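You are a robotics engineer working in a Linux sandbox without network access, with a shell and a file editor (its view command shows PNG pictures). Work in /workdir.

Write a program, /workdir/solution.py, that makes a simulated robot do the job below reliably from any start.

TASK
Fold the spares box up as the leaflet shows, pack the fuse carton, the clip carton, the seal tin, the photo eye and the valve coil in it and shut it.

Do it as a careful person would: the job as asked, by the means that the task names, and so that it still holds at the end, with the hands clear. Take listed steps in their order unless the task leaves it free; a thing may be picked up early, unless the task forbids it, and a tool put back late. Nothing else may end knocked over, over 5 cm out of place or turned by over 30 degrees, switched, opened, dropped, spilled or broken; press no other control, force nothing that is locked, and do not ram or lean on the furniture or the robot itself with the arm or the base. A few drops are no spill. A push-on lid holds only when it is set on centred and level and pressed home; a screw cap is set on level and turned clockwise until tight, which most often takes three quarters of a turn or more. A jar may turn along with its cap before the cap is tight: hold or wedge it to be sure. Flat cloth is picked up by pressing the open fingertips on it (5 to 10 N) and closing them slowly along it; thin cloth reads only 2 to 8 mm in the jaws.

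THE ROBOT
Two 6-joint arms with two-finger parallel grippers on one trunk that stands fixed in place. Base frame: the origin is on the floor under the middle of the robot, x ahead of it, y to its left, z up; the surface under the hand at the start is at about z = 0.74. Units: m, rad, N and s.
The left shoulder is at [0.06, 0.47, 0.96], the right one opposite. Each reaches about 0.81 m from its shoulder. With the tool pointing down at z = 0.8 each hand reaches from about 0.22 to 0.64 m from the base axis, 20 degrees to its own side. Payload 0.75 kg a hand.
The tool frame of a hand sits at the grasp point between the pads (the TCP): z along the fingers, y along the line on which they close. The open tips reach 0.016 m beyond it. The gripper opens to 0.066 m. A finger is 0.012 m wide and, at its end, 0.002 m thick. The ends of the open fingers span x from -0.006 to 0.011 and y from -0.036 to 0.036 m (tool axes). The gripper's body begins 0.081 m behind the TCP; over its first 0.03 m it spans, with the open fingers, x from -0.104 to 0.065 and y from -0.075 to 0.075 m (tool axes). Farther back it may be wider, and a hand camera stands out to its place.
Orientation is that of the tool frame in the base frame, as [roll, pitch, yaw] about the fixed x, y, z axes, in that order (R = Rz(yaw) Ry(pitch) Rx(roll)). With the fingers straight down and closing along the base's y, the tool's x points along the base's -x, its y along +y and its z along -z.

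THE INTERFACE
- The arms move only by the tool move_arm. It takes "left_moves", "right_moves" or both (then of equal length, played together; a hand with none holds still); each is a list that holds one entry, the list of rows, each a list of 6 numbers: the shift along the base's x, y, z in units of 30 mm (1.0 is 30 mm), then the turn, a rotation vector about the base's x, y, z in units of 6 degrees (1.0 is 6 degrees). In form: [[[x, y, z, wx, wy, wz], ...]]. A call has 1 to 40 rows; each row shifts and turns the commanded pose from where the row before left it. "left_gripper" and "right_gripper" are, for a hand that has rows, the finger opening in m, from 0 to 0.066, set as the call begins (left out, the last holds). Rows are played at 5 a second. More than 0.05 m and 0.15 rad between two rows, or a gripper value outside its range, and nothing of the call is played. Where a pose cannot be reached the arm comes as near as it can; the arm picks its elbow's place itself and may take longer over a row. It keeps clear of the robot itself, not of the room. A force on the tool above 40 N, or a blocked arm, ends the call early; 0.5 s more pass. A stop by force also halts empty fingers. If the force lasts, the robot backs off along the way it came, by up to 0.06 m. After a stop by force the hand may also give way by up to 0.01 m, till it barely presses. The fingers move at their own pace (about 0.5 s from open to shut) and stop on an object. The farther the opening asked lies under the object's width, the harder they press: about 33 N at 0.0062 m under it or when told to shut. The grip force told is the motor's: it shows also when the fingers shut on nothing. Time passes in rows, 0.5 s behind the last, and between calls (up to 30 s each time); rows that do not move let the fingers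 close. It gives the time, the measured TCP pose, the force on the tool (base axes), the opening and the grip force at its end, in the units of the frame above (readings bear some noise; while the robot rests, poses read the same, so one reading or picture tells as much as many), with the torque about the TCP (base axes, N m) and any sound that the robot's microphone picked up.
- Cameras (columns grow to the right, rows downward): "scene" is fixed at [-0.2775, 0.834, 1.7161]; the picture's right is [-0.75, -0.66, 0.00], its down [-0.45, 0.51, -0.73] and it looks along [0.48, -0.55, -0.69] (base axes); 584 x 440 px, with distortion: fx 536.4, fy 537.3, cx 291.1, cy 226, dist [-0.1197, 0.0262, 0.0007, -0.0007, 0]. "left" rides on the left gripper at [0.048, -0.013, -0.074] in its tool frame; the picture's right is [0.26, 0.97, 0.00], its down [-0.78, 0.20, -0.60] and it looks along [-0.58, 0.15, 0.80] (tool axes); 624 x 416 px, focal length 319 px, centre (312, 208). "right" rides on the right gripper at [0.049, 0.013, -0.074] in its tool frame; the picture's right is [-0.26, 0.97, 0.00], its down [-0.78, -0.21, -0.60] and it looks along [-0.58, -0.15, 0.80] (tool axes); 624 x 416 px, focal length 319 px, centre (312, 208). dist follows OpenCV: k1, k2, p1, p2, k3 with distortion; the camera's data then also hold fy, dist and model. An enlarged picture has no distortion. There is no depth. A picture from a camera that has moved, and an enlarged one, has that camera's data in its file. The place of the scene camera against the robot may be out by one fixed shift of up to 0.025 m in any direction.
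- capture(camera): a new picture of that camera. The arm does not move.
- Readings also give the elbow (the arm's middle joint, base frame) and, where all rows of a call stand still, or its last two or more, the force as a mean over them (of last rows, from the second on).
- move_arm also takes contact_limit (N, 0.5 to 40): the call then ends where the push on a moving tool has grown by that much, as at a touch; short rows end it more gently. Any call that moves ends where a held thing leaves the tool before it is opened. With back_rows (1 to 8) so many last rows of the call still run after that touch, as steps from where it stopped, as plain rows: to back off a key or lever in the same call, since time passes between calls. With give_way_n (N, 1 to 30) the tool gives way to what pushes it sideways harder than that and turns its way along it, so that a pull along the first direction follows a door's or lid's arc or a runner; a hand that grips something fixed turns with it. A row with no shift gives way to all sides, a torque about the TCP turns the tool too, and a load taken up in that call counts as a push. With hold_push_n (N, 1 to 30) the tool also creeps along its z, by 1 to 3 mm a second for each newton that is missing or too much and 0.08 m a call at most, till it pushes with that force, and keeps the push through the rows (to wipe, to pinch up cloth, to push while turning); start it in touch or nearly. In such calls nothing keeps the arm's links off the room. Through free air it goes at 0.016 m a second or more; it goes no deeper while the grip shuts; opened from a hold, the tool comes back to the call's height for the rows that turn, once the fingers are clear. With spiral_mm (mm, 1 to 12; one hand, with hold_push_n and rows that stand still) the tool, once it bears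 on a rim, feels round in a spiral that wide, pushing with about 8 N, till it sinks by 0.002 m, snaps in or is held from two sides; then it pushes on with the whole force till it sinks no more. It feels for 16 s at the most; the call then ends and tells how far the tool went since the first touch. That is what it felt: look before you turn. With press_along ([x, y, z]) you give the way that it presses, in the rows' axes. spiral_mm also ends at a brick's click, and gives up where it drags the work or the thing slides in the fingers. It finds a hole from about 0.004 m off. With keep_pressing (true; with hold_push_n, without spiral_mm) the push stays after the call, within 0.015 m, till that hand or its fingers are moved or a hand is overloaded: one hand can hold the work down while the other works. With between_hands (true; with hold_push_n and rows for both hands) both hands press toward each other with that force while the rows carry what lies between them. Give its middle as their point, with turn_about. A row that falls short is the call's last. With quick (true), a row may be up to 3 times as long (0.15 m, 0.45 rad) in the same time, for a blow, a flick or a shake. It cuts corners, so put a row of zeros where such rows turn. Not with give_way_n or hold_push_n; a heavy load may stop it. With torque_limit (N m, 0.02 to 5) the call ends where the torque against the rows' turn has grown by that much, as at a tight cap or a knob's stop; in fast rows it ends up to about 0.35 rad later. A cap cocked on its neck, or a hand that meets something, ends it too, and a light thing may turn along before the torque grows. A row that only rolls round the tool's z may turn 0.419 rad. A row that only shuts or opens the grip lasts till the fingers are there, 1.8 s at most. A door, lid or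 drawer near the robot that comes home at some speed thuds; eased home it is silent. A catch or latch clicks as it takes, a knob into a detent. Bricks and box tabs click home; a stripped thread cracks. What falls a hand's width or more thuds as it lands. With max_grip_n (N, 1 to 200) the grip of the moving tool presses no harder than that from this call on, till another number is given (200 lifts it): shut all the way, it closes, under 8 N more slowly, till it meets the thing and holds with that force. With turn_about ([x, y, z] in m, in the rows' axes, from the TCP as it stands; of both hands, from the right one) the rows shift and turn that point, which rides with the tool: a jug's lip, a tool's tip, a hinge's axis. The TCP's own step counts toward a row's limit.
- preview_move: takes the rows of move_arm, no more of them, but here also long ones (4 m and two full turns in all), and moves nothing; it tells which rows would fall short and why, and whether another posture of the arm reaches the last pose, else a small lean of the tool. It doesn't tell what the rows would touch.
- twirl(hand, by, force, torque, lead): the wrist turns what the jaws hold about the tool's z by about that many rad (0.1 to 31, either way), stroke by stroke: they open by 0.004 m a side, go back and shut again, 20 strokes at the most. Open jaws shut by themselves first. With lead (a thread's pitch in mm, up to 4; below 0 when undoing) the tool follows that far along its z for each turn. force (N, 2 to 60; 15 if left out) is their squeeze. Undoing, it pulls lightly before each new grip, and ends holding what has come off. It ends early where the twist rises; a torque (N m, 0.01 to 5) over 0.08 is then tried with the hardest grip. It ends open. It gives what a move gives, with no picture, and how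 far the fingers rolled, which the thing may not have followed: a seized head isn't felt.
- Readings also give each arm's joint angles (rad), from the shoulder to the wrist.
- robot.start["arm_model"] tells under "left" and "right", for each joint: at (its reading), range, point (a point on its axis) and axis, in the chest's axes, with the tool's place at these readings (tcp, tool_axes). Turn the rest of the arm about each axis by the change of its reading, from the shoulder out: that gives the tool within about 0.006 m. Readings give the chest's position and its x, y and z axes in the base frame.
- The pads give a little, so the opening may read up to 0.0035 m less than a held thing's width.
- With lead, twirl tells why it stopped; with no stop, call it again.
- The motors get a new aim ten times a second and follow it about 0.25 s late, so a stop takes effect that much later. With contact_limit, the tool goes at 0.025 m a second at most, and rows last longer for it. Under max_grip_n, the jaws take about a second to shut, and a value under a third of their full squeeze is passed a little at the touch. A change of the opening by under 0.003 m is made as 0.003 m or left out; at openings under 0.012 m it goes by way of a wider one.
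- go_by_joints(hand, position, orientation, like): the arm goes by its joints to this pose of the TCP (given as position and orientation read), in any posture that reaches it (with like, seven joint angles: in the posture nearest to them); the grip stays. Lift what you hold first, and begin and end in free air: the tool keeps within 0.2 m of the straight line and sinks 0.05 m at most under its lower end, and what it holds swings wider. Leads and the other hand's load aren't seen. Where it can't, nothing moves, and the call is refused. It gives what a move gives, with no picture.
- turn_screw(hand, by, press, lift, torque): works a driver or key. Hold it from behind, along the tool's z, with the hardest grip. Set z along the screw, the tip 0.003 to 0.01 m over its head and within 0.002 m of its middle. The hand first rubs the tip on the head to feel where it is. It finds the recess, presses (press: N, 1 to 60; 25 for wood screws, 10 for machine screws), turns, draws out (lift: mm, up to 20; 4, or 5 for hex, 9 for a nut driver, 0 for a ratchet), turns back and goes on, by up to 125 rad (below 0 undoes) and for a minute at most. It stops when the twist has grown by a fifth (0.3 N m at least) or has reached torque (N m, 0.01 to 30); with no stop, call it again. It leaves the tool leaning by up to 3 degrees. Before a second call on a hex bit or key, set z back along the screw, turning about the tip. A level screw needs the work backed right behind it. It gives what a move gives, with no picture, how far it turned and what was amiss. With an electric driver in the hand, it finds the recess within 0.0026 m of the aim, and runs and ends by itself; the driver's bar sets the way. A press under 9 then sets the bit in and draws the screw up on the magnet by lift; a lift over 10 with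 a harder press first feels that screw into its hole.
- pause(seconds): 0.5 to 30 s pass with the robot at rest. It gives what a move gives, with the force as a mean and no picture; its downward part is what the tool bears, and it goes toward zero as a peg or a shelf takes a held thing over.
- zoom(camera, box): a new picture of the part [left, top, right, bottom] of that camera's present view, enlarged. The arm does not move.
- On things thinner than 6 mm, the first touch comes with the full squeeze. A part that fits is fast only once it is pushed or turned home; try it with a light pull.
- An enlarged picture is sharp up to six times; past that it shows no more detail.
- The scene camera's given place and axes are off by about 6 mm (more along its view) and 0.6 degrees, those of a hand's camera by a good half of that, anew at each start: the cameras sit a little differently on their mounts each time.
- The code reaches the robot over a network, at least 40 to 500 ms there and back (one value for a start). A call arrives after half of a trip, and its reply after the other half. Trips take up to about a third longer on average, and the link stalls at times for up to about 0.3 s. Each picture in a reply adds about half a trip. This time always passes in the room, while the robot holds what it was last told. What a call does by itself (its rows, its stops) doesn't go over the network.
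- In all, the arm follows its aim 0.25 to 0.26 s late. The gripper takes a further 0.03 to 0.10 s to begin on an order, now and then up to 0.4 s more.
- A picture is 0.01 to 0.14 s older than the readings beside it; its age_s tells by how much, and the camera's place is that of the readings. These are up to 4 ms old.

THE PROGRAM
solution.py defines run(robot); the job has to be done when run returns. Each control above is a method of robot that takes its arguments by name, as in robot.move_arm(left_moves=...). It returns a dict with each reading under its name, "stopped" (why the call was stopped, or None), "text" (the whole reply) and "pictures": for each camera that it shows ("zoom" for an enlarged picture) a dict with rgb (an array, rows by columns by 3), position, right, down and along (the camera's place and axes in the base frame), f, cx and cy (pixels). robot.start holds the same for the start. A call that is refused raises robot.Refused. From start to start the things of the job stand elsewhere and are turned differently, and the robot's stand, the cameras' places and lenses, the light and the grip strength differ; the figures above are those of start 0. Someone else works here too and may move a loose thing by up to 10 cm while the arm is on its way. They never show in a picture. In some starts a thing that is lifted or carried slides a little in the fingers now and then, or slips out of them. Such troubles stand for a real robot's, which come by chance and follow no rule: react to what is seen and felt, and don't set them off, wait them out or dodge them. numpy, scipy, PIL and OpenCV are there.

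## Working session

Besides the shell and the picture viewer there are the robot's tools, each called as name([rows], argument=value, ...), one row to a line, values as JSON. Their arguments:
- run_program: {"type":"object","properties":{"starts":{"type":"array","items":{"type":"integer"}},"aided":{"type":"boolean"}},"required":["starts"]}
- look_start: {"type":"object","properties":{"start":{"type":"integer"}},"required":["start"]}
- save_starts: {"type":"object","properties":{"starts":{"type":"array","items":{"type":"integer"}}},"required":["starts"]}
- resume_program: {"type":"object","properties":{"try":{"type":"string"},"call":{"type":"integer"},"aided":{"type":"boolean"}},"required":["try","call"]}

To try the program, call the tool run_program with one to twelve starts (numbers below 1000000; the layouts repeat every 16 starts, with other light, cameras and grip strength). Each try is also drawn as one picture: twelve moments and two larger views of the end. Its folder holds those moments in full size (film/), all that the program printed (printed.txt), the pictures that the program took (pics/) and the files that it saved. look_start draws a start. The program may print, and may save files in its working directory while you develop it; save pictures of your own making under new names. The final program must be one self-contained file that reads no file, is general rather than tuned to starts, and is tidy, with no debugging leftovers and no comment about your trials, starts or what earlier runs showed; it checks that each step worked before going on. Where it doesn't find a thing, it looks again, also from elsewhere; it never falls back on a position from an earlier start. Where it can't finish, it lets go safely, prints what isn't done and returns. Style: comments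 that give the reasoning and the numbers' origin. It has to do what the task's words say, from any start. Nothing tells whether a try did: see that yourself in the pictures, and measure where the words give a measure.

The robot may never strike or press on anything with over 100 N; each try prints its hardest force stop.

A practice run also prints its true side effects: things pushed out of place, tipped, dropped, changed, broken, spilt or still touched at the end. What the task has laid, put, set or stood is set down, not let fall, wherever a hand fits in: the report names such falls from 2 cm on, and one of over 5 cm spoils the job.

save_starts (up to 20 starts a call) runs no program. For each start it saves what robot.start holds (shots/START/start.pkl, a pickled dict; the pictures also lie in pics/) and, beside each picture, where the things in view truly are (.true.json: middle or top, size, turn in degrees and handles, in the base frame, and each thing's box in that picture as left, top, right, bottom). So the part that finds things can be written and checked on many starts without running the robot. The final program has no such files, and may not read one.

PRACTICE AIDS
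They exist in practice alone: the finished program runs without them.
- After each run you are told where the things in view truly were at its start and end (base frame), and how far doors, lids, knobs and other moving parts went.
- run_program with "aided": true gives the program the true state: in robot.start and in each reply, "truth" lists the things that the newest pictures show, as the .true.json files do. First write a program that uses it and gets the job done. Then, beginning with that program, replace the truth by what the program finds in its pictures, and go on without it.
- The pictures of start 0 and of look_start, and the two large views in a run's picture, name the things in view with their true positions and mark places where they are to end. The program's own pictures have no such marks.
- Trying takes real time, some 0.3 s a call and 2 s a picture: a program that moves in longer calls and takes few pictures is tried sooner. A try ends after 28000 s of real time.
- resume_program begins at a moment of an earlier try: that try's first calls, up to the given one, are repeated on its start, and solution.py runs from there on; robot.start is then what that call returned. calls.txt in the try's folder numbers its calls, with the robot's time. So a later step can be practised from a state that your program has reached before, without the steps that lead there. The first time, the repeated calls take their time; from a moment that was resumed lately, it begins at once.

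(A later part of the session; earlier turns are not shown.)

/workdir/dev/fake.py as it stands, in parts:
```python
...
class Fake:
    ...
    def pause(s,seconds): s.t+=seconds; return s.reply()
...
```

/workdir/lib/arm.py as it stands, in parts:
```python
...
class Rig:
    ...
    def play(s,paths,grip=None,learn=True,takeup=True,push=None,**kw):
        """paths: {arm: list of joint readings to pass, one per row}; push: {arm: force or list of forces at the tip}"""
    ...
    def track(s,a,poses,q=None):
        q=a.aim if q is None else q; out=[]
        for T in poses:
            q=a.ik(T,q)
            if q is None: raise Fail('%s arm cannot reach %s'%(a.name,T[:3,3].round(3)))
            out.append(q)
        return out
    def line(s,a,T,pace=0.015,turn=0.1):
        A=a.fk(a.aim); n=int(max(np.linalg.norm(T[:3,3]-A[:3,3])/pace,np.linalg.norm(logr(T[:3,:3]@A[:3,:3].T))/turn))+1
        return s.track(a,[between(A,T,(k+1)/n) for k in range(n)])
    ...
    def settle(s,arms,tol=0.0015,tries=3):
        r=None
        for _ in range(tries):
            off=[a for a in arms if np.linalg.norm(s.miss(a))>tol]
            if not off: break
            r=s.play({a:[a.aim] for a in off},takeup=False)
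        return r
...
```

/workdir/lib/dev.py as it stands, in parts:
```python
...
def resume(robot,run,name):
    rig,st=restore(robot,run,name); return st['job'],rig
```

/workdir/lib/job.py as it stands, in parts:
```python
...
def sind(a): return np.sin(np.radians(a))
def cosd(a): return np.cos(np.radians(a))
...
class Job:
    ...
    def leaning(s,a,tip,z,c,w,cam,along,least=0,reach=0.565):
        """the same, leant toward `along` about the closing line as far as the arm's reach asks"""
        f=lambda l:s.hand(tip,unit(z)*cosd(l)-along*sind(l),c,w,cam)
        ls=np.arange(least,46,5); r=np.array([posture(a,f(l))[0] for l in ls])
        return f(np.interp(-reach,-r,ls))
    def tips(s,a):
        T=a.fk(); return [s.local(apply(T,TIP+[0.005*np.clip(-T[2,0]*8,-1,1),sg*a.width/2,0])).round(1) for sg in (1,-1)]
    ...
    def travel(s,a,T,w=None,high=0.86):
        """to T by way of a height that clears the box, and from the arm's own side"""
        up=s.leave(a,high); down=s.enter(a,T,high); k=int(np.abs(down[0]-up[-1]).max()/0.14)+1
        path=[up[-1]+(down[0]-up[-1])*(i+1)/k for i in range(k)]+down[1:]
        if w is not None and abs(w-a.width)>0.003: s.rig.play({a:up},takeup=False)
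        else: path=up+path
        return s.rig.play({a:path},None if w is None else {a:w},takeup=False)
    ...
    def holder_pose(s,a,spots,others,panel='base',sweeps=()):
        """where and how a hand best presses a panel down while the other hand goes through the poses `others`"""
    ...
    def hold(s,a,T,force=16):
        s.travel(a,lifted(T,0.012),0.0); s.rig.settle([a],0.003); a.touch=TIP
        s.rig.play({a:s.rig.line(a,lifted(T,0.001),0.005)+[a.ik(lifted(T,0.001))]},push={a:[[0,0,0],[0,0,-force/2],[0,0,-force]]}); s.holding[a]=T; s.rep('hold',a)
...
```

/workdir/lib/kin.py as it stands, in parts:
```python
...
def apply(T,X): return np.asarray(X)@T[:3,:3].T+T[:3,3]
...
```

```bash
cd /workdir; cat lib/job.py
```

```text
from lib.calib import *
from lib.coll import *
UP=np.array([0,0,1.]); OPEN=0.066
def V(*v): return np.array(v,float)
def sind(a): return np.sin(np.radians(a))
def cosd(a): return np.cos(np.radians(a))
def lifted(T,h): return pose(T[:3,:3],T[:3,3]+[0,0,h])
def shifted(T,d): return pose(T[:3,:3],T[:3,3]+d)
def backed(T,d): return pose(T[:3,:3],T[:3,3]-d*T[:3,2])
def lowest(R): return TIP+[0.005*np.clip(-R[2,0]*8,-1,1),0,0]
def posture(a,T):
    """wrist's distance from the shoulder, its bend and the forearm's roll (degrees)"""
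    d=T[:3,3]-0.2*T[:3,2]-a.chain.pt[1]; r=np.linalg.norm(d); u=d/r; n=unit(UP-u*u[2])
    k=min(1,(r*r+0.3**2-0.306**2)/(0.6*r)); f=u*k-n*np.sqrt(1-k*k); down=-n*k-u*np.sqrt(1-k*k); z=T[:3,2]
    return r,np.degrees(np.arccos(f@z)),np.degrees(np.arctan2(np.cross(down,f)@z,down@z))
def ease(a,T):
    r,bend,roll=posture(a,T); return min((0.585-r)*1000,bend-14,(85-abs(roll))/2)
def gap(T,w,X): return min(g.min(initial=99) for g in hand_gaps(T,w,X).values())
class Job:
    def __init__(s,rig,b):
        s.rig=rig; s.b=np.array(b); s.ang={n:0.0 for n in HINGES}; s.m=1 if np.cos(b[2])>0 else -1
        s.lidarm,s.frontarm=(rig.L,rig.R)[::s.m]; s.holding={}
    @property
    def B(s): return box_pose(*s.b)
    def other(s,a): return s.rig.L if a is s.rig.R else s.rig.R
    def own(s,a): return V(0,1 if a is s.lidarm else -1,0)
    def lr(s,n,u): return n+('L' if u*s.m<0 else 'R')
    def vec(s,v): return s.B[:3,:3]@(np.array(v,float)*[s.m,1,1])
    def pt(s,p): return s.B[:3,3]+s.vec(p)/1000
    def local(s,P): return apply(inv(s.B),P)*[s.m,1,1]*1000
    def hand(s,tip,z,c,w=0.0,cam=None):
        """tool pose with one fingertip at tip (mm); the other finger lies w along c"""
        c=unit(s.vec(c)); z=s.vec(z); z=unit(z-(z@c)*c); x=np.cross(c,z)
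        sg=1 if x@(s.vec(cam) if cam is not None else -z*[1,1,0])>0 else -1
        R=np.stack([sg*x,sg*c,z],1)
        return pose(R,s.pt(tip)+c*w/2-R@lowest(R))
    def leaning(s,a,tip,z,c,w,cam,along,least=0,reach=0.565):
        """the same, leant toward `along` about the closing line as far as the arm's reach asks"""
        f=lambda l:s.hand(tip,unit(z)*cosd(l)-along*sind(l),c,w,cam)
        ls=np.arange(least,46,5); r=np.array([posture(a,f(l))[0] for l in ls])
        return f(np.interp(-reach,-r,ls))
    def tips(s,a):
        T=a.fk(); return [s.local(apply(T,TIP+[0.005*np.clip(-T[2,0]*8,-1,1),sg*a.width/2,0])).round(1) for sg in (1,-1)]
    def cloud(s,ang=None,skip=()):
        F=panel_frames({**s.ang,**(ang or {})}); return np.vstack([apply(s.B@F[n],X) for n,X in FILL.items() if n not in skip])
    def away(s,a,T,high,back):
        return shifted(T,V(0,a.side*back*np.clip((0.25-a.side*T[1,3])/0.15,0,1),max(0,high-T[2,3])))
    def leave(s,a,high=0.86,back=0.08):
        A=a.fk(a.aim); up=s.away(a,A,high,0); out=s.away(a,A,high,back); s.holding.pop(a,None)
        n=int((up[2,3]-A[2,3])/0.03)+1
        return s.rig.track(a,[between(A,up,(k+1)/n) for k in range(n)]+[between(up,out,t) for t in (0.5,1)])
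    def enter(s,a,T,high=0.86,back=0.08):
        q=a.solve(T)
        if q is None: raise Fail('%s arm cannot reach %s'%(a.name,T[:3,3].round(3)))
        up=s.away(a,T,high,0); out=s.away(a,T,high,back); n=int((up[2,3]-T[2,3])/0.025)+1
        return s.rig.track(a,[between(T,up,(k/n)**1.5) for k in range(n+1)]+[between(up,out,t) for t in (0.5,1)],q)[::-1]
    def travel(s,a,T,w=None,high=0.86):
        """to T by way of a height that clears the box, and from the arm's own side"""
        up=s.leave(a,high); down=s.enter(a,T,high); k=int(np.abs(down[0]-up[-1]).max()/0.14)+1
        path=[up[-1]+(down[0]-up[-1])*(i+1)/k for i in range(k)]+down[1:]
        if w is not None and abs(w-a.width)>0.003: s.rig.play({a:up},takeup=False)
        else: path=up+path
        return s.rig.play({a:path},None if w is None else {a:w},takeup=False)
    def park(s,a): s.travel(a,a.fk(park_q(a)))
    def clear(s,a):
        if a.fk(a.aim)[2,3]<0.855: s.rig.play({a:s.leave(a,back=0.12)},takeup=False)
    def holder_pose(s,a,spots,others,panel='base',sweeps=()):
        """where and how a hand best presses a panel down while the other hand goes through the poses `others`"""
        X=np.vstack([hand_points(T,w) for T,w in others]+[s.cloud(g,[panel]) for g in [{},*sweeps]]); X=X[X[:,2]>TABLE+0.008]; best=(-99,None)
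        for p in spots:
            P=s.pt([*p,3]); az=np.arctan2(*(P-a.chain.pt[1])[1::-1]); near=X[np.linalg.norm(X-P,axis=1)<0.3][::2]
            for tilt in (8,16,24,32,40,48):
                for da in (0,-0.5,0.5):
                    h=V(np.cos(az+da),np.sin(az+da),0); z=h*sind(tilt)-UP*cosd(tilt)
                    for roll in (0,-1,1,-2,2):
                        R=tool(z,np.cross(UP,h))@rotv([0,0,roll]); T=pose(R,P-R@lowest(R)); e=ease(a,T)-abs(roll)*0.5
                        if e>best[0]:
                            H=hand_points(T,0); e=min(e,(H[:256,2].min()-TABLE)*1000,gap(T,0,near)-5)
                            if e>best[0]: best=(e,T)
        print('  holder margin %.0f'%best[0],s.local(apply(best[1],TIP)).round(),np.round(posture(a,best[1]),2))
        return best[1]
    def hold(s,a,T,force=16):
        s.travel(a,lifted(T,0.012),0.0); s.rig.settle([a],0.003); a.touch=TIP
        s.rig.play({a:s.rig.line(a,lifted(T,0.001),0.005)+[a.ik(lifted(T,0.001))]},push={a:[[0,0,0],[0,0,-force/2],[0,0,-force]]}); s.holding[a]=T; s.rep('hold',a)
    def slide(s,a,x,y):
        """the holding hand takes the box along"""
        T=a.fk(a.aim); d=V(x-s.b[0],y-s.b[1],0); F=V(0,0,-12)+4*unit(d); T0=a.fk()
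        s.rig.play({a:s.rig.line(a,shifted(T,d),0.012)},push={a:F}); s.rig.play({a:[a.aim]},push={a:V(0,0,-12)}); s.b[:2]+=(a.fk()-T0)[:2,3]; s.rep('slid',a)
    def place(s,p,x,y,a=None,spots=((0,0),)):
        """bring the box's point p to (x, y); y counts toward the lid"""
        d=V(x,y*s.m)-s.pt([*p,0])[:2]
        if np.abs(d).max()<0.008: return
        if not s.holding:
            s.clear(s.other(a)); s.hold(a,s.holder_pose(a,spots,[(s.other(a).fk(),OPEN)]))
        s.slide(next(iter(s.holding)),*(s.b[:2]+d)); s.see()
    def pinch(s,a,edge,out,along,span=0.058,gap=5,turn=34,cam=None,press=23,squeeze=9):
        """lift the flat panel whose free edge passes through edge"""
        rig=s.rig; o=V(*out,0); d=V(*along,0); e=V(*edge,0); cam=d if cam is None else cam; w=OPEN
        T=lambda phi,inner,w:s.leaning(a,inner,o*sind(phi)-UP*cosd(phi),o*cosd(phi)+UP*sind(phi),w,cam,d)
        flat=-np.degrees(0.003/span)+0.3; P=e+o*(gap-w*1000)+UP*3.5
        s.travel(a,T(flat,P+UP*8,w),w); rig.settle([a],0.001); a.touch=TIP
        rig.play({a:rig.line(a,T(flat,P,w),0.004)+[a.ik(T(flat,P,w))]},push={a:np.outer([0,0.35,0.7,1],-6*UP)}); s.rep('down',a)
        rig.play({a:[a.aim]},{a:span},push={a:-6*UP},takeup=False); s.rep('meet',a)
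        F={a:-press*UP-2*s.vec(o)}
        rig.play({a:[a.aim]*2},push={a:np.outer([0.6,1],F[a])},takeup=False); s.rep('press',a)
        rig.play({a:[a.aim]},{a:span-0.014},push=F,takeup=False,max_grip_n=squeeze); s.rep('grip',a)
        g=a.width; P=P+o*(w-g)*500; a.touch=apply(inv(a.fk(a.aim)),s.pt(P))
        rig.play({a:rig.track(a,[T(p,P,g-0.004*p/40) for p in np.linspace(4,turn,5)])},push=F); s.rep('turn',a)
        caught=a.width>span-0.011
        rig.play({a:rig.track(a,[T(turn,P+UP*h,g) for h in (1,3)])},learn=False,takeup=False); s.rep('ease',a)
        rig.play({a:rig.track(a,[T(p,P+UP*h,w) for p,h in ((turn,6),(turn,8),(turn*0.7,10),(turn*0.4,12),(0,14))])},{a:w},max_grip_n=200); s.rep('open',a)
        return caught
    def sweep_pose(s,a,hinge,out,along,length,th,off=0,tilt=8,cam=None):
        o=V(*out,0); d=V(*along,0); r=o*cosd(th)+UP*sind(th); n=UP*cosd(th)-o*sind(th); e=V(*hinge,1.5)+r*length-1.5*n
        tip=e+12*(-o*sind(tilt+6)-UP*cosd(tilt+6) if th<90-tilt-6 else -r); tip[2]=max(tip[2],2.5)
        return s.leaning(a,tip+o*off,-o*sind(tilt)-UP*cosd(tilt),-o*cosd(tilt)+UP*sind(tilt),OPEN,d if cam is None else cam,d,5)
    def fold(s,a,name,hinge,out,along,length,end,spots,panel='base',force=4,wait=6,cam=None):
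        """pinch a flat panel up and fold it over to the angle end"""
        rig=s.rig; o=V(*out,0); b=s.other(a)
        for _ in range(2):
            if s.ang[name]<12: s.pinch(a,V(*hinge)+V(*out)*length,out,along,cam=cam); s.see({name:16})
        if s.ang[name]<12: raise Fail('no lift')
        T=lambda th,off=0:s.sweep_pose(a,hinge,out,along,length,th,off,cam=cam); start=s.ang[name]
        rig.go({a:T(start,4)},tol=0.002); s.rep('under',a)
        s.hold(b,s.holder_pose(b,spots,[(T(t),OPEN) for t in np.linspace(start,end,4)],panel,[{name:end},{name:90}]))
        f=lambda th:s.vec(force*(UP*cosd(th)-o*sind(th))-3*o*max(0,1-th/50))
        ths=np.linspace(start,end,int((end-start)/8)+2); a.touch=apply(inv(T(90)),s.pt(V(*hinge,length-12)))
        rig.play({a:rig.track(a,[T(t) for t in ths])},push={a:[f(t) for t in ths]}); s.rep('over',a)
        rig.pause(wait); s.rep('held',a)
        rig.play({a:rig.track(a,[T(t) for t in np.linspace(end,end*0.45,7)])},learn=False); s.rep('eased',a); s.see({name:end*0.59})
    def side(s,u):
        s.place((150*u,-55),0.25 if u<0 else 0.51,-0.09,s.lidarm,[(0,50)]); s.clear(s.lidarm)
        s.fold(s.frontarm,s.lr('side',u),(96.4*u,-55),(u,0),(0,-1),53.6,133,[(x*u,y) for x in (-10,15,40) for y in (45,62)]); s.clear(s.frontarm)
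    def ear_pose(s,a,u,v,th,off,w=OPEN,rho=42):
        side=s.ang[s.lr('side',u)]; o=V(u,0,0); d=V(0,v,0); up=o*cosd(side)+UP*sind(side); inn=UP*cosd(side)-o*sind(side)
        r=d*cosd(th)+inn*sind(th); nn=inn*cosd(th)-d*sind(th)
        return s.leaning(a,V(96.4*u,78.2*v,1.5)+up*33+r*rho-nn*off,-UP,o,w,d,d,5)
    def ears(s,v,to=150):
        rig=s.rig; a=s.lidarm if v>0 else s.frontarm; b=s.other(a)
        s.place((0,78*v),0.37,0.078*v,b,[(0,-40*v)]); s.clear(a); s.hold(b,s.holder_pose(b,[(x,y*v) for x in (-30,0,30) for y in (-65,-45,-25)],[(lifted(s.ear_pose(a,u,v,t,2,w),h),w) for u in (-1,1) for t,w,h in ((90,OPEN,0),(150,0.03,0),(150,0.03,0.04))]))
        for u in (-1,1):
            n=s.lr('bear' if v>0 else 'fear',u); T=lambda *p:s.ear_pose(a,u,v,*p)
            off=lambda th:np.interp(th,[0,45,90,135],[12,10,3,2]); a0=s.ang[n]
            s.travel(a,T(a0,off(a0)+10,0.02),0.02); rig.settle([a],0.003); s.rep('ear',a)
            rig.play({a:rig.track(a,[T(t,off(t),0.02) for t in np.linspace(a0,60,7)])}); s.rep('half',a)
            rig.play({a:rig.track(a,[T(t,off(t)) for t in np.arange(60,141,10)])},{a:OPEN}); rig.settle([a],0.003,2); s.rep('round',a)
            w=(3+3+42*sind(to))/1000
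            rig.play({a:rig.line(a,T(to,2,w),0.01)},{a:w}); s.rep('pinch',a)
            rig.pause(6); s.rep('held',a)
            rig.play({a:rig.line(a,lifted(a.fk(a.aim),0.04),0.015)},{a:0.05}); s.rep('off',a); s.see({n:to*0.59})
```

```bash
cd /workdir; cat lib/arm.py lib/boxm.py
```

```text
from lib.boxm import *
def step(v): return pose(rotv(v[3:]),v[:3])
def between(A,B,t): return pose(rotv(t*logr(B[:3,:3]@A[:3,:3].T))@A[:3,:3],A[:3,3]+t*(B[:3,3]-A[:3,3]))
class Fail(Exception): pass
BAND=np.array([0.0028,0.0125,0.0075,0.004,0.0055,0.003])
STIFF=np.array([62,285,240,90,125,10.])
TIP=np.array([0.003,0,0.016])
class Arm:
    load=np.zeros(6); touch=TIP
    def __init__(s,start,name):
        s.name=name; s.side=1 if name=='left' else -1
        s.chain=Chain(start,name); s.q=read_q(start,name); s.aim=s.q.copy()
        s.cmd=pose(tool([0,0,-1],[0,1,0]),start[name+'_position']); s.qc=s.chain.ik(s.cmd,s.q)[0]
        s.bias=s.qc-s.q; s.way=np.zeros(6); s.band=BAND.copy()
        s.cal=np.zeros(18); s.width=start[name+'_gripper_width']
        s.mount=inv(read_pose(start,name))@cam_pose(start['pictures'][name])
    def fk(s,q=None,cal=None):
        cal=s.cal if cal is None else cal
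        return s.stand(cal)@s.chain.fk((s.q if q is None else q)+cal[:6])
    def stand(s,cal):
        c=s.chain.pt[1]; R=rotv(cal[9:12]); return pose(R,c-R@c+cal[6:9])
    def cam(s,q=None,cal=None):
        cal=s.cal if cal is None else cal
        return s.fk(q,cal)@s.mount@step(cal[12:])
    def ik(s,T,seed=None):
        q,ok=s.chain.ik(inv(s.stand(s.cal))@T,(s.aim if seed is None else seed)+s.cal[:6])
        return q-s.cal[:6] if ok else None
    def strain(s,q,f):
        T,J=s.chain.jac(q); r=T[:3,:3]@s.touch
        return J.T@np.r_[f,np.cross(r,f)]/STIFF
    def solve(s,T):
        """closed-form style seed: elbow up, wrist bent down"""
        c=s.chain; w=T[:3,3]-0.2*T[:3,2]; d=w-c.pt[1]; r=np.linalg.norm(d)
        if r>0.6: return None
        q=np.array([-s.side*np.arctan2(d[1],d[0]),0.4,1.4,0,1.0,0]); 
        F=s.fk(q); q[5]=np.clip(-s.side*np.arctan2(F[:3,1]@T[:3,0]*-1+F[:3,0]@T[:3,1]*1,F[:3,0]@T[:3,0]+F[:3,1]@T[:3,1])*-1,-2.9,2.9)
        best=None
        for q6 in (q[5],-q[5],0):
            q[5]=q6; a=s.ik(T,q)
            if a is not None and abs(a[3])<1.6: return a
            best=a if best is None else best
        return best
class Rig:
    def __init__(s,robot):
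        s.robot=robot; s.L=Arm(robot.start,'left'); s.R=Arm(robot.start,'right'); s.arms=[s.L,s.R]; s.last=robot.start
    def play(s,paths,grip=None,learn=True,takeup=True,push=None,**kw):
        """paths: {arm: list of joint readings to pass, one per row}; push: {arm: force or list of forces at the tip}"""
        n=max(len(p) for p in paths.values()); rows={}; q0={}
        for a,path in paths.items():
            path=list(path)+[path[-1]]*(n-len(path)); q0[a]=a.q.copy(); out=[]
            F=np.atleast_2d((push or {}).get(a,np.zeros(3))); load=a.load; free=a.qc-load
            at=a.aim.copy() if load.any() else a.q.copy()
            for k,q in enumerate(path):
                far=np.abs(q-at)>0.0011; way=np.where(far,np.sign(q-at),a.way)
                if k==0 and takeup: out.append(np.where(far,at+a.bias+way*a.band,free)+load)
                a.way=way; at=np.where(far,q,at); f=F[min(k,len(F)-1)]
                load=a.strain(q,f) if f.any() else np.zeros(6)
                free=np.where(far,q+a.bias+way*a.band,free); out.append(free+load)
            a.load=load; a.qc=free+load; a.aim=np.array(path[-1]); rows[a]=[]
            for qc in out:
                T=a.chain.fk(qc)
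                m=int(max(np.linalg.norm(T[:3,3]-a.cmd[:3,3])/0.048,np.linalg.norm(logr(T[:3,:3]@a.cmd[:3,:3].T))/0.145))+1
                rows[a].append((row(a.cmd,T),m)); a.cmd=T
        flat={a:[] for a in rows}
        for k in range(len(next(iter(rows.values())))):
            m=max(rows[a][k][1] for a in rows)
            for a in rows: flat[a]+=[[float(x/m) for x in rows[a][k][0]]]*m
        n=len(next(iter(flat.values())))
        for k in range(0,n,40):
            args={a.name+'_moves':[flat[a][k:k+40]] for a in flat}
            for a,w in (grip or {}).items(): args[a.name+'_gripper']=float(w)
            r=s.note(s.robot.move_arm(**args,**kw))
            if r['stopped']:
                print('STOPPED',r['stopped'])
                for a in paths: s.resync(a)
                return r
        for a in paths:
            if learn and not a.load.any():
                lag=a.qc-a.q; moved=(a.q-q0[a])*a.way>0.001
                a.bias=np.where(moved,a.bias+0.7*(lag-a.way*a.band-a.bias),np.clip(a.bias,lag-a.band,lag+a.band))
        return r
    def resync(s,a):
        a.qc=a.q.copy(); a.cmd=a.chain.fk(a.qc); a.aim=a.q.copy(); a.way[:]=0; a.load=np.zeros(6)
    def note(s,r):
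        s.last=r
        for a in s.arms:
            if a.name+'_joint angles' in r: a.q=read_q(r,a.name); a.width=r[a.name+'_gripper_width']
        return r
    def swing(s,goals,grip=None,pace=0.09):
        n=max(int(np.abs(q-a.aim).max()/pace)+1 for a,q in goals.items())
        t=np.arange(1,n+2)/(n+1); t=t+0.5*(t*t*(3-2*t)-t)
        return s.play({a:[a.aim+(q-a.aim)*u for u in t] for a,q in goals.items()},grip,takeup=False)
    def track(s,a,poses,q=None):
        q=a.aim if q is None else q; out=[]
        for T in poses:
            q=a.ik(T,q)
            if q is None: raise Fail('%s arm cannot reach %s'%(a.name,T[:3,3].round(3)))
            out.append(q)
        return out
    def line(s,a,T,pace=0.015,turn=0.1):
        A=a.fk(a.aim); n=int(max(np.linalg.norm(T[:3,3]-A[:3,3])/pace,np.linalg.norm(logr(T[:3,:3]@A[:3,:3].T))/turn))+1
        return s.track(a,[between(A,T,(k+1)/n) for k in range(n)])
    def go(s,goals,pace=0.015,grip=None,tol=None,learn=True,**kw):
        r=s.play({a:s.line(a,T,pace) for a,T in goals.items()},grip,learn,**kw)
        if tol: r=s.settle(list(goals),tol) or r
        return r
    def miss(s,a): return a.fk()[:3,3]-a.fk(a.aim)[:3,3]
    def settle(s,arms,tol=0.0015,tries=3):
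        r=None
        for _ in range(tries):
            off=[a for a in arms if np.linalg.norm(s.miss(a))>tol]
            if not off: break
            r=s.play({a:[a.aim] for a in off},takeup=False)
        return r
    def pause(s,t): return s.note(s.robot.pause(seconds=t))
    def picture(s,a):
        r=s.robot.capture(camera=a.name); p=dict(r['pictures'][a.name]); p['q']=a.q.copy(); p['arm']=a; s.truth=r.get('truth'); return p
import numpy as np, cv2
from lib.kin import *
TABLE=0.74; HALF_T=0.0015
def _mm(p): return np.array(p,float)/1000
def _sym(half): return half+[(-x,y) for x,y in half[::-1]]
# name: (parent, point on hinge, hinge axis, outline)
PANELS={
 'base':(None,(0,0),(1,0),_sym([(96.4,-81.6),(96.4,81.6)])),
 'front':('base',(0,-81.6),(-1,0),_sym([(98,-134.7),(98,-81.6)])),
 'top':('front',(0,-134.7),(-1,0),_sym([(94.2,-141.5),(94.2,-134.7)])),
 'inner':('top',(0,-141.5),(-1,0),_sym([(36,-192.8),(37.5,-195.8),(69.5,-195.8),(71,-192.8),(91.3,-192.8),(94.2,-141.5)])),
 'back':('base',(0,81.6),(1,0),_sym([(96.6,81.6),(96.6,134.5)])),
 'lid':('back',(0,134.5),(1,0),_sym([(92,134.5),(92,287.6)])),
 'flap':('lid',(0,287.6),(1,0),_sym([(87,287.6),(75.6,332)])),
}
for _s,_n in((1,'R'),(-1,'L')):
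    _f=lambda P:[(_s*x,y) for x,y in P][::_s]
    PANELS['side'+_n]=('base',(_s*96.4,0),(0,-_s),_f([(96.4,-78.2),(150,-78.2),(150,78.2),(96.4,78.2)]))
    PANELS['fear'+_n]=('side'+_n,(0,-78.2),(-1,0),_f([(99.5,-138.2),(138,-138.2),(148,-118),(148,-78.2),(99.5,-78.2)]))
    PANELS['bear'+_n]=('side'+_n,(0,78.2),(1,0),_f([(99.5,78.2),(148,78.2),(148,118),(138,138.2),(99.5,138.2)]))
    PANELS['wing'+_n]=('lid',(_s*92,0),(0,-_s),_f([(92,139),(96,140.5),(110,147),(125,165),(137,189.7),(137,263),(92,279.5)]))
HINGES=[n for n in PANELS if n!='base']
def panel_frames(ang):
    F={'base':np.eye(4)}
    for n in HINGES:
        par,pt,ax,_=PANELS[n]; p=np.r_[_mm(pt),HALF_T]; R=rotv(np.r_[ax,0]*np.radians(ang.get(n,0)))
        F[n]=F[par]@pose(R,p-R@p)
    return F
def box_pose(x,y,yaw,z=TABLE): return pose(rotv([0,0,yaw]),[x,y,z])
def cam_pose(p): return pose(Rot.from_matrix(np.stack([p['right'],p['down'],p['along']],1)).as_matrix(),p['position'])
def project(p,Xc):
    x=Xc[...,0]/Xc[...,2];y=Xc[...,1]/Xc[...,2]
    if 'dist' in p:
        k1,k2,p1,p2,k3=p['dist'];r=np.minimum(x*x+y*y,1.5);g=1+r*(k1+r*(k2+r*k3))
        x,y=x*g+2*p1*x*y+p2*(r+2*x*x),y*g+p1*(r+2*y*y)+2*p2*x*y
    return np.stack([p['f']*x+p['cx']-0.5,p.get('fy',p['f'])*y+p['cy']-0.5],-1)
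def draw(p,Tcb,ang={},col=(0,255,0),im=None,S=1):
    im=cv2.resize(p['rgb'],None,fx=S,fy=S,interpolation=cv2.INTER_CUBIC) if im is None else im
    F=panel_frames(ang)
    for n,(_,_,_,o) in PANELS.items():
        X=apply(Tcb@F[n],np.c_[_mm(o),np.full(len(o),2*HALF_T)])
        for a,b in zip(X,np.roll(X,-1,0)):
            L=a+(b-a)*np.linspace(0,1,12)[:,None]; L=L[L[:,2]>0.02]
            if len(L)>1: cv2.polylines(im,[np.round(((project(p,L)+.5)*S-.5)*8).astype(np.int32)],False,col,1,cv2.LINE_AA,3)
    return im
def sheet(ims,cols,fn,scale=1):
    h=max(i.shape[0] for i in ims);w=max(i.shape[1] for i in ims)
    W=np.zeros((h*-(-len(ims)//cols),w*cols,3),np.uint8)
    for k,i in enumerate(ims): W[k//cols*h:k//cols*h+i.shape[0],k%cols*w:k%cols*w+i.shape[1]]=i
    if scale!=1: W=cv2.resize(W,None,fx=scale,fy=scale,interpolation=cv2.INTER_AREA)
    cv2.imwrite(fn,W[...,::-1])
```

```bash
cd /workdir; cat lib/dev.py lib/coll.py lib/calib.py lib/fit0.py lib/kin.py dev/fake.py dev/show.py dev/p.sh; ls runs; ls start0/pics
```

```text
import pickle,os,json
from lib.job import *
np.set_printoptions(linewidth=200,suppress=True,legacy='1.25')
class Counter:
    """counts calls so that a checkpoint can be resumed"""
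    def __init__(s,robot,n=0): s._r=robot; s.n=n; s.start=robot.start; s.Refused=robot.Refused
    def __getattr__(s,k):
        f=getattr(s._r,k)
        def g(**kw): s.n+=1; return f(**kw)
        return g
def checkpoint(rig,name,**state):
    rb=rig.robot; rig.robot=None; last=rig.last; rig.last={k:v for k,v in last.items() if k!='pictures'}
    pickle.dump((rig,state,rb.n),open(f'{name}.ckpt','wb')); rig.robot=rb
    print('CKPT',os.path.basename(os.getcwd()),name,'call',rb.n,'t',last.get('clock'))
def restore(robot,run,name):
    rig,state,n=pickle.load(open(f'/workdir/runs/{run}/{name}.ckpt','rb')); rig.robot=Counter(robot,n)
    if type(robot).__name__=='Fake': robot.adopt(rig)
    return rig,state
def tr(r): return {t['name'].replace('spares box ','').replace('spares box','base'):t for t in r.get('truth',[])}
LONG={'left side':'sideL','right side':'sideR','left front ear':'fearL','right front ear':'fearR','left back ear':'bearL','right back ear':'bearR','front wall':'front','wall top':'top','inner wall':'inner','back wall':'back','lid':'lid','left lid wing':'wingL','right lid wing':'wingR','lid flap':'flap'}
def snap(rig,cam='scene'): return rig.note(rig.robot.capture(camera=cam))
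def zoom_at(rig,P,size=0.22,pic=None):
    p=pic or pickle.load(open('/workdir/shots/%s/start.pkl'%START,'rb'))['pictures']['scene']
    c=apply(inv(cam_pose(p)),P); u,v=project(p,c); h=size*p['f']/c[2]
    return rig.robot.zoom(camera='scene',box=[int(max(0,u-h)),int(max(0,v-h*.75)),int(min(583,u+h)),int(min(439,v+h*.75))])
START=os.path.basename(os.getcwd()).split('start')[-1].split('_')[0]
class DevJob(Job):
    gauge=np.array([0.0009,0.0026,0.0]); shown={}
    def rep(s,n,a):
        r=s.rig.last; t=tr(r); now={v:round(t[k]['now']) for k,v in LONG.items() if k in t}
        if 'base' in t: now['B']=(*(np.array(t['base']['centre'])*1000).round().astype(int).tolist(),int(t['base']['yaw']),t['base']['tilt'])
        ch=' '.join('%s=%s'%(k,v) for k,v in now.items() if s.shown.get(k,0)!=v); s.shown={**s.shown,**now}
        p=s.tips(a); p=p[0] if a.width<0.003 else np.r_[p[0],p[1]]
        print(n,a.name[0],p.round().astype(int).tolist(),'w%.0f/%.0f'%(a.width*1000,r.get(a.name+'_grip_force',0)),np.round(r.get(a.name+'_force',0)).astype(int).tolist(),ch)
    def see(s,expect={},shot=False):
        s.ang.update(expect)
        if shot: snap(s.rig)
        t=tr(s.rig.last)
        for k,v in LONG.items():
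            if k in t: s.ang[v]=t[k]['now']
        F=panel_frames(s.ang); A=[];Bs=[]
        for k,v in LONG.items():
            if k in t:
                par,pt,ax,o=PANELS[v]; o=np.array(o); p=np.array(pt,float); i=0 if ax[0] else 1; p[i]=(o[:,i].min()+o[:,i].max())/2
                if v[:4]=='wing' or 'ear' in v: continue
                A.append(apply(F[par],np.r_[p,1.5]/1000)[:2]); Bs.append(t[k]['pivot'][:2])
        if len(A)>1:
            A=np.array(A);Bs=np.array(Bs); a=A-A.mean(0); b=Bs-Bs.mean(0)
            y=np.arctan2((a[:,0]*b[:,1]-a[:,1]*b[:,0]).sum(),(a*b).sum()); s.b=np.r_[Bs.mean(0)-rotv([0,0,y])[:2,:2]@A.mean(0),y]+s.gauge
    def film(s,P=(0,0,30),size=0.2): zoom_at(s.rig,s.pt(P),size); snap(s.rig) if 0 else None
    def ck(s,name): checkpoint(s.rig,name,job=s)
def resume(robot,run,name):
    rig,st=restore(robot,run,name); return st['job'],rig
from lib.arm import *
def block(lo,hi): return [(-np.eye(3)[k],-lo[k]) for k in range(3)]+[(np.eye(3)[k],hi[k]) for k in range(3)]
def finger(sg,w):
    P=block([-28,-99,-78],[28,99,16])
    for n,p in (([0,-1,-0.105],[0,w/2,16]),([0,1,0.51],[0,w/2+1.5,16]),([0,1,0],[0,w/2+26,0]),([1,0,0.33],[8,0,16]),([-1,0,0.42],[-2,0,16])):
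        n=unit(n); P.append((n*[1,sg,1],n@p))
    return P
BODY={'rail':block([-30,-75,-111],[30,75,-76]),'cam':block([30,-32,-105],[65,32,-66]),'block':block([-110,-28,-140],[-30,28,-90]),'motor':block([-35,-38,-225],[35,38,-100])}
def hand_gaps(T,w,X):
    """clearance (mm) of points X from each part of a hand at T with opening w (m)"""
    P=apply(inv(T),X)*1000; out={}
    for k,planes in {**BODY,'f+':finger(1,w*1000),'f-':finger(-1,w*1000)}.items():
        out[k]=(P@np.array([n for n,_ in planes]).T-np.array([d for _,d in planes])).max(1)
    return out
def hand_points(T,w):
    P=[]
    for k,b in BODY.items():
        g=[np.linspace(-b[i][1],b[i+3][1],4) for i in range(3)]; P+=list(np.stack(np.meshgrid(*g),-1).reshape(-1,3))
    for sg in (1,-1):
        for z in np.linspace(16,-75,8):
            d=16-z
            P+=[[x,sg*(w*500+y),z] for x in (max(-28,-2-.42*d),min(28,8+.33*d)) for y in (.105*d,min(26,1.5+.51*d))]
    return apply(T,np.array(P)/1000)
def _fill(o,step=6):
    o=np.array(o,float); P=[a+(b-a)*t for a,b in zip(o,np.roll(o,-1,0)) for t in np.arange(0,1,step/2/np.linalg.norm(b-a))]
    lo,hi=o.min(0),o.max(0)
    P+=[(x,y) for x in np.arange(lo[0],hi[0],step) for y in np.arange(lo[1],hi[1],step) if cv2.pointPolygonTest(o.astype(np.float32),(x,y),False)>0]
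    return np.c_[np.array(P),np.full(len(P),1.5)]/1000
FILL={n:_fill(v[3]) for n,v in PANELS.items()}
def box_gaps(T,w,B,ang):
    F=panel_frames(ang); out={}
    for n,X in FILL.items():
        g=hand_gaps(T,w,apply(B@F[n],X)); k=min(g,key=lambda k:g[k].min()); out[n]=(round(g[k].min()-1.5,1),k)
    return out
from lib.fit0 import *
from lib.arm import *
from scipy.optimize import least_squares
PRIOR=np.r_[[0.012,0.012,0.012,0.05,0.05,0.012],[0.007]*3,[0.008]*3,[0.003]*3,[0.007]*3]
def view_candidates(a,B,rng,n=120):
    out=[]
    for _ in range(4000):
        look=apply(B,[rng.uniform(-0.09,0.09),rng.uniform(-0.14,0.26),0])
        az=np.arctan2(look[1]-a.side*0.47,look[0]-0.06)+rng.uniform(-1.5,1.5); t=rng.uniform(0,0.75); ya=rng.uniform(-np.pi,np.pi)
        R=tool([np.sin(t)*np.cos(az),np.sin(t)*np.sin(az),-np.cos(t)],[np.cos(ya),np.sin(ya),0]); C=pose(R,[0,0,0])@a.mount
        if C[2,2]>-0.65: continue
        p=look-C[:3,2]*rng.uniform(0.22,0.34)-C[:3,3]; T=pose(R,p)
        if p[2]<0.84 or not 0.27<p[0]<B[0,3]+0.05: continue
        q=a.solve(T)
        if q is None or q[2]<0.55 or q[4]<0.35 or abs(q[5])>2.4 or abs(q[3])>1.3: continue
        out.append(q)
        if len(out)==n: break
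    return out
def cal_jac(a,q,f):
    T=f(q,a.cal); J=[]
    for k in range(18):
        D=inv(T)@f(q,a.cal+np.eye(18)[k]*1e-5); J.append(np.r_[D[:3,3],logr(D[:3,:3])]/1e-5)
    return np.array(J).T
def choose_views(a,B,n):
    cand=view_candidates(a,B,np.random.default_rng(0),70)
    Js=[cal_jac(a,q,a.cam)/np.array([0.0015]*3+[0.004]*3)[:,None] for q in cand]
    H=np.diag(PRIOR**-2.); pick=[]
    for _ in range(n):
        k=max((k for k in range(len(cand)) if k not in pick),key=lambda k:np.linalg.slogdet(H+Js[k].T@Js[k])[1]); pick.append(k); H=H+Js[k].T@Js[k]
    return sorted([cand[k] for k in pick],key=lambda q:q[5])
def bundle(rig,views,b,b0):
    def res(x):
        r=[x[:18]/PRIOR,x[18:36]/PRIOR,(x[36:]-b0)/[0.012,0.012,0.03]]; B=box_pose(*x[36:])
        for v in views:
            a=v['arm']; D=inv(B@inv(v['Tcb']))@a.cam(v['q'],x[:18] if a is rig.L else x[18:36])
            r.append(v['W']@np.r_[D[:3,3],logr(D[:3,:3])])
        return np.concatenate(r)
    x=least_squares(res,np.r_[rig.L.cal,rig.R.cal,b],loss='soft_l1',f_scale=2,x_scale=np.r_[PRIOR,PRIOR,0.01,0.01,0.03]).x
    rig.L.cal,rig.R.cal=x[:18],x[18:36]
    return x[36:],np.linalg.norm(res(x)[39:].reshape(-1,6),axis=1)
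def measure_view(p,B):
    a=p['arm']; Tcb,i=fit_cam(p,inv(a.cam(p['q']))@B)
    f=lambda v:((project(p,apply(inv(step(v))@Tcb,i['X']))-i['uv'])*i['n']).sum(1)
    good=np.abs(i['r'])<0.7
    if good.sum()<35 or good.mean()<0.7: return None
    J=np.stack([(f(np.eye(6)[k]*1e-5)-f(np.zeros(6)))/1e-5 for k in range(6)],1)[good]
    cov=np.linalg.inv(J.T@J*8/len(J)/0.25**2+1e-3*np.eye(6))+np.diag([0.0005]*3+[0.0015]*3)**2
    return dict(arm=a,q=p['q'],Tcb=Tcb,W=np.linalg.cholesky(np.linalg.inv(cov)).T,n=good.sum())
def park_q(a): return a.solve(pose(tool([0,0,-1],[0,1,0]),[0.34,0.42*a.side,0.98]))
def calibrate(rig,b0,n=8):
    b=np.array(b0); views=[]
    rig.swing({a:park_q(a) for a in rig.arms},{a:0.0 for a in rig.arms})
    for a in rig.arms:
        for q in choose_views(a,box_pose(*b),n):
            rig.swing({a:q},pace=0.12); rig.play({a:[q]},takeup=False)
            v=measure_view(rig.picture(a),box_pose(*b))
            if v: views.append(v); b,e=bundle(rig,views,b,b0)
        rig.swing({a:park_q(a)},pace=0.12)
    print('calib',len(views),[v['n'] for v in views],e.round(1)); print(b.round(4)); print((rig.L.cal*1000).round(1)); print((rig.R.cal*1000).round(1))
    return b
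from lib.boxm import *
from scipy.ndimage import map_coordinates
def _samples(step=0.005):
    P=[];N=[];names=[]
    polys={n:_mm(v[3]) for n,v in PANELS.items()}
    for n,o in polys.items():
        for a,b in zip(o,np.roll(o,-1,0)):
            L=np.linalg.norm(b-a)
            if L<0.008: continue
            k=max(1,int((L-0.004)/step)); t=(0.002+(np.arange(k)+.5)/k*(L-0.004))/L; nn=np.array([(b-a)[1],-(b-a)[0]])/L
            for p in a+(b-a)*t[:,None]:
                if any(cv2.pointPolygonTest((q*1000).astype(np.float32),tuple((p+nn*d)*1000),False)>=0 for m,q in polys.items() for d in (0.001,0.005)): continue
                P.append(p);N.append(nn)
    return np.array(P),np.array(N)
from lib.boxm import _mm
SP,SN=_samples()
def feats(p):
    im=cv2.GaussianBlur(p['rgb'].astype(np.float32),(0,0),0.7)
    return im[...,0]-im[...,2],im.mean(2),(im[...,0]-im[...,2])/(im.sum(2)+20)
def match(p,F,Tcb,rng):
    c=inv(Tcb)[:3,3]; z=np.where(((c[:2]-SP)*SN).sum(1)>0,0.0,0.003)
    X=np.c_[SP,z]; Xc=apply(Tcb,X); uv=project(p,Xc)
    t=project(p,apply(Tcb,X+np.c_[-SN[:,1],SN[:,0],0*z]*1e-3))-uv; n=np.c_[t[:,1],-t[:,0]]; n/=np.linalg.norm(n,axis=1)[:,None]
    o=project(p,apply(Tcb,X+np.c_[SN,0*z]*1e-3))-uv; n*=np.sign((n*o).sum(1))[:,None]
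    H,W=F[0].shape; ok=(Xc[:,2]>0.03)&(uv[:,0]>3)&(uv[:,1]>3)&(uv[:,0]<W-4)&(uv[:,1]<H-4)
    X,uv,n=X[ok],uv[ok],n[ok]
    s=np.arange(-rng-6,rng+6.1,1.0); G=uv[:,None]+n[:,None]*s[None,:,None]
    rb,lum,ch=[map_coordinates(f,[G[...,1],G[...,0]],order=1,mode='nearest') for f in F]
    card=ch>0.12; ref=np.median(lum[card]) if card.any() else 100
    card&=lum>0.35*ref; tab=(ch<0.06)&(lum>0.5*ref)
    K=len(s); idx=np.arange(6,K-6)
    good=card[:,idx-4]&card[:,idx-6]&tab[:,idx+4]&tab[:,idx+6]
    g=(rb[:,idx-1]-rb[:,idx+1])*good; b=np.argmax(g*(1-0.3*np.abs(s[idx])/rng),1); i=np.arange(len(b)); val=g[i,b]>6
    k=idx[b]; hi=ch[i,k-4];lo=ch[i,k+4]
    w=np.stack([np.clip((ch[i,k+d]-lo)/(hi-lo+1e-6),0,1) for d in range(-3,4)],1).sum(1)
    off=s[k]-3.5+w
    return X[val],(uv+n*off[:,None])[val],n[val],ok.sum()
def step(v): return pose(rotv(v[3:]),v[:3])
def fit_cam(p,Tcb,prior=(0.015,0.06)):
    from scipy.optimize import least_squares
    F=feats(p); v=np.zeros(6)
    for rng,sc in [(40,8),(25,4),(12,2),(6,1),(4,0.7)]:
        X,uv,n,tot=match(p,F,step(v)@Tcb,rng)
        f=lambda v:np.r_[((project(p,apply(step(v)@Tcb,X))-uv)*n).sum(1)/sc,v[:3]/prior[0],v[3:]/prior[1]]
        R=least_squares(f,v,loss='cauchy'); v=R.x
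    r=f(v)[:-6]*sc; cov=np.linalg.inv(R.jac.T@R.jac)
    return step(v)@Tcb,dict(X=X,uv=uv,n=n,r=r,tot=tot,sd=np.sqrt(np.diag(cov)))
import numpy as np
from scipy.spatial.transform import Rotation as Rot
JOINTS=[0,1,3,4,5,6]
def rotv(v):
    v=np.asarray(v,float); a=np.sqrt(v@v)
    if a<1e-12: return np.eye(3)
    x,y,z=v/a; K=np.array([[0,-z,y],[z,0,-x],[-y,x,0]])
    return np.eye(3)+np.sin(a)*K+(1-np.cos(a))*K@K
def logr(R): return Rot.from_matrix(R).as_rotvec()
def unit(v): v=np.asarray(v,float); return v/np.linalg.norm(v)
def pose(R,p):
    T=np.eye(4);T[:3,:3]=R;T[:3,3]=p;return T
def inv(T): return pose(T[:3,:3].T,-T[:3,:3].T@T[:3,3])
def apply(T,X): return np.asarray(X)@T[:3,:3].T+T[:3,3]
def read_pose(r,h): return pose(Rot.from_euler('xyz',r[h+'_orientation']).as_matrix(),r[h+'_position'])
def read_q(r,h): return np.array(r[h+'_joint angles'])[JOINTS]
class Chain:
    def __init__(s,start,h):
        m=start['arm_model'][h]; c=np.array([0,0,start['chest position'][2]])
        s.at=np.array(m['at'])[JOINTS]; s.lim=np.array(m['range'])[JOINTS]
        s.pt=np.array(m['point'])[JOINTS]+c; ax=np.array(m['axis'])[JOINTS]; s.ax=ax/np.linalg.norm(ax,axis=1)[:,None]
        s.T0=pose(Rot.from_matrix(np.array(m['tool_axes']).T).as_matrix(),np.array(m['tcp'])+c)
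    def fk(s,q,full=False):
        R=np.eye(3);p=np.zeros(3);P=[];A=[]
        for j in range(6):
            P.append(R@s.pt[j]+p);A.append(R@s.ax[j])
            Rj=rotv(s.ax[j]*(q[j]-s.at[j])); p=p+R@(s.pt[j]-Rj@s.pt[j]); R=R@Rj
        T=pose(R,p)@s.T0
        return (T,np.array(P),np.array(A)) if full else T
    def jac(s,q):
        T,P,A=s.fk(q,True); return T,np.vstack([np.cross(A,T[:3,3]-P).T,A.T])
    def ik(s,T,q,it=40):
        q=np.array(q,float)
        for _ in range(it):
            F,J=s.jac(q); e=np.r_[T[:3,3]-F[:3,3],logr(T[:3,:3]@F[:3,:3].T)]
            if np.abs(e).max()<2e-5: return q,True
            d=np.linalg.solve(J.T@J+1e-5*np.eye(6),J.T@e); d*=min(1,0.4/np.abs(d).max())
            q=np.clip(q+d,s.lim[:,0],s.lim[:,1])
        return q,False
def tool(z,y):
    z=unit(z); y=np.asarray(y,float); y=unit(y-(y@z)*z); return np.stack([np.cross(y,z),y,z],1)
def row(A,B): return list(np.r_[(B[:3,3]-A[:3,3])/0.03,np.degrees(logr(B[:3,:3]@A[:3,:3].T))/6])
"""kinematic dry run of solution.py: python dev/fake.py [start]"""
import sys,os,runpy,time; sys.path.insert(0,'/workdir'); S=sys.argv[1] if len(sys.argv)>1 else '2'
os.makedirs('/tmp/fake_start'+S,exist_ok=True); os.chdir('/tmp/fake_start'+S)
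from lib.dev import *
class Fake:
    Refused=ValueError
    def __init__(s): s.start=pickle.load(open(f'/workdir/shots/{S}/start.pkl','rb')); s.t=0; s.n=0
    def adopt(s,rig): s.rig=rig; rig.last={k:v for k,v in rig.last.items() if k!='truth'}; s.w={a.name:a.width for a in rig.arms}
    def reply(s):
        r={'stopped':None,'clock':round(s.t,1),'pictures':s.start['pictures']}; s.n+=1
        for a in s.rig.arms:
            r[a.name+'_joint angles']=np.insert(a.aim,2,0); r[a.name+'_gripper_width']=s.w[a.name]
        return r
    def move_arm(s,**k):
        for a in s.rig.arms:
            if a.name+'_gripper' in k: s.w[a.name]=k[a.name+'_gripper']+(0.012 if k.get('max_grip_n',200)<20 else 0)
            if a.name+'_moves' in k:
                n=len(k[a.name+'_moves'][0]); r,b,ro=posture(a,a.fk(a.aim))
                if b<16 or r>0.585 or abs(a.aim[3])>1.4 or abs(a.aim[5])>2.9: print('  !! posture',a.name,np.round([r,b,ro],2),a.aim.round(2))
        L,R=s.rig.arms; g=gap(L.fk(L.aim),s.w['left'],hand_points(R.fk(R.aim),s.w['right']))
        if g<5: print('  !! hands %.0f'%g)
        s.t+=0.2*n+0.6; return s.reply()
    def pause(s,seconds): s.t+=seconds; return s.reply()
    def capture(s,**k): return s.reply()
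    zoom=capture
t=time.time(); f=Fake(); runpy.run_path('/workdir/solution.py')['run'](f); print('sim %.0f s, %d calls, cpu %.1f s'%(f.t,f.n,time.time()-t))
import sys,glob; sys.path.insert(0,'/workdir')
from lib.boxm import *
# usage: show.py [run] [pattern] [cols] [scale] [slice]
a=sys.argv[1:]+[None]*5
run=sorted(glob.glob('/workdir/runs/%s*'%(a[0] if a[0] and a[0]!='-' else '')))[-1]
fs=sorted(glob.glob(run+'/'+(a[1] or 'pics/*zoom.png')))
if a[4]: fs=eval('fs[%s]'%a[4]) if ':' in a[4] else [fs[int(i)] for i in a[4].split(',')]
ims=[cv2.imread(f)[...,::-1].copy() for f in fs]
for f,i in zip(fs,ims):
    i[:]=(255*(i/255.)**0.8).astype(np.uint8); cv2.putText(i,f.split('/')[-1][:-4],(4,16),0,0.55,(255,0,255),2)
sheet(ims,int(a[2] or 3),'/tmp/a.png',float(a[3] or 0.8)); print(run,len(fs))
cat $(ls -d /workdir/runs/* | tail -1)/printed.txt | head -${1:-100}
002_start9
003_start10
004_start0
005_start11
005_start2
006_start2
007_start2
008_start2
009_start2
010_start2
011_start2
012_start2
013_start2
014_start2
015_start2
016_start2
017_start2
018_start2
019_start2
020_start2
021_start2
022_start2
023_start2
024_start2
025_start2
026_start2
027_start2
000_left.json
000_left.png
000_right.json
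000_right.png
000_scene.json
000_scene.png
```

View /workdir/start0/pics/000_scene.png

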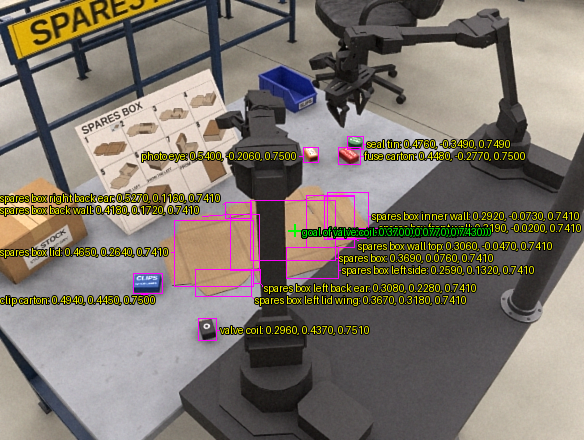

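```bash
cd /workdir; cat > solution.py <<'EOF'
import sys; sys.path.insert(0,'/workdir')
from lib.dev import *
def trial(s,a,edge,out,along,press,sq,ff,tilt=0.3,rows=4,span=0.058,gap=5,turn=15,wait=0):
    rig=s.rig; o=V(*out,0); d=V(*along,0); e=V(*edge,0); cam=d; w=OPEN
    T=lambda phi,inner,w:s.leaning(a,inner,o*sind(phi)-UP*cosd(phi),o*cosd(phi)+UP*sind(phi),w,cam,d)
    flat=-np.degrees(0.003/span)+tilt; P=e+o*(gap-w*1000)+UP*3.5
    if a.fk()[2,3]>0.8: s.travel(a,T(flat,P+UP*8,w),w)
    else: rig.go({a:T(flat,P+UP*8,w)})
    rig.settle([a],0.001); a.touch=TIP
    rig.play({a:rig.line(a,T(flat,P,w),0.004)+[a.ik(T(flat,P,w))]},push={a:np.outer([0,0.35,0.7,1],-6*UP)})
    rig.play({a:[a.aim]},{a:span},push={a:-6*UP},takeup=False)
    F={a:-press*UP-ff*s.vec(o)}
    rig.play({a:[a.aim]*2},push={a:[-0.6*press*UP,-press*UP]},takeup=False)
    r=rig.play({a:[a.aim]},{a:span-0.014},push=F,takeup=False,max_grip_n=sq); gf=r.get('right_grip_force')
    g=a.width; P=P+o*(w-g)*500; a.touch=apply(inv(a.fk(a.aim)),s.pt(P)); t0=s.tips(a)
    r=rig.play({a:rig.track(a,[T(p,P,g) for p in np.linspace(flat,turn,rows+1)[1:]])},push=F); b0=s.b.copy(); s.see()
    out=[(s.ang['sideR'],round(a.width*1000,1))]
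    for _ in range(wait): rig.pause(1); s.see(); out.append((s.ang['sideR'],round(a.width*1000,1)))
    print((press,sq,ff,tilt),'g %.1f'%(g*1000),gf,np.round(r.get('right_force',0)),t0[0][::2],t0[1][::2],s.tips(a)[0][::2],out,((s.b-b0)*1000).round())
    rig.play({a:rig.track(a,[T(p,P+UP*h,w) for p,h in ((turn,3),(turn,8),(0,12))])},{a:w},max_grip_n=200); s.see()
def run(robot):
    j,rig=resume(robot,'024_start2','far'); R=j.frontarm; L=j.lidarm
    o=V(1,0,0); d=V(0,-1,0)
    T=lambda phi:j.leaning(R,V(92,-55,3),o*sind(phi)-UP*cosd(phi),o*cosd(phi)+UP*sind(phi),OPEN,d,d)
    j.hold(L,j.holder_pose(L,[(x,y) for x in (-10,15,40) for y in (45,62)],[(T(p),OPEN) for p in (0,20,36)]),22)
    j.ck('held')
    t=lambda *p,**k:trial(j,R,(150,-55),(1,0),(0,-1),*p,**k)
    for p in [(14,9,6),(14,9,10),(18,9,6),(18,7,4),(18,12,8),(18,16,12),(24,9,6),(24,12,8),(18,9,6,1.3),(18,9,6,-0.7),(10,9,9)]: t(*p)
    t(20,10,7,turn=36,rows=9,wait=2); print(j.ang['sideR'])
EOF
python dev/fake.py | grep -E '!!|margin|Err|sim'
```

```text
  holder margin 5 [-10.  58.   6.] [ 0.44 23.55 50.12]
  !! hands -1
sim 115 s, 88 calls, cpu 1.4 s
```

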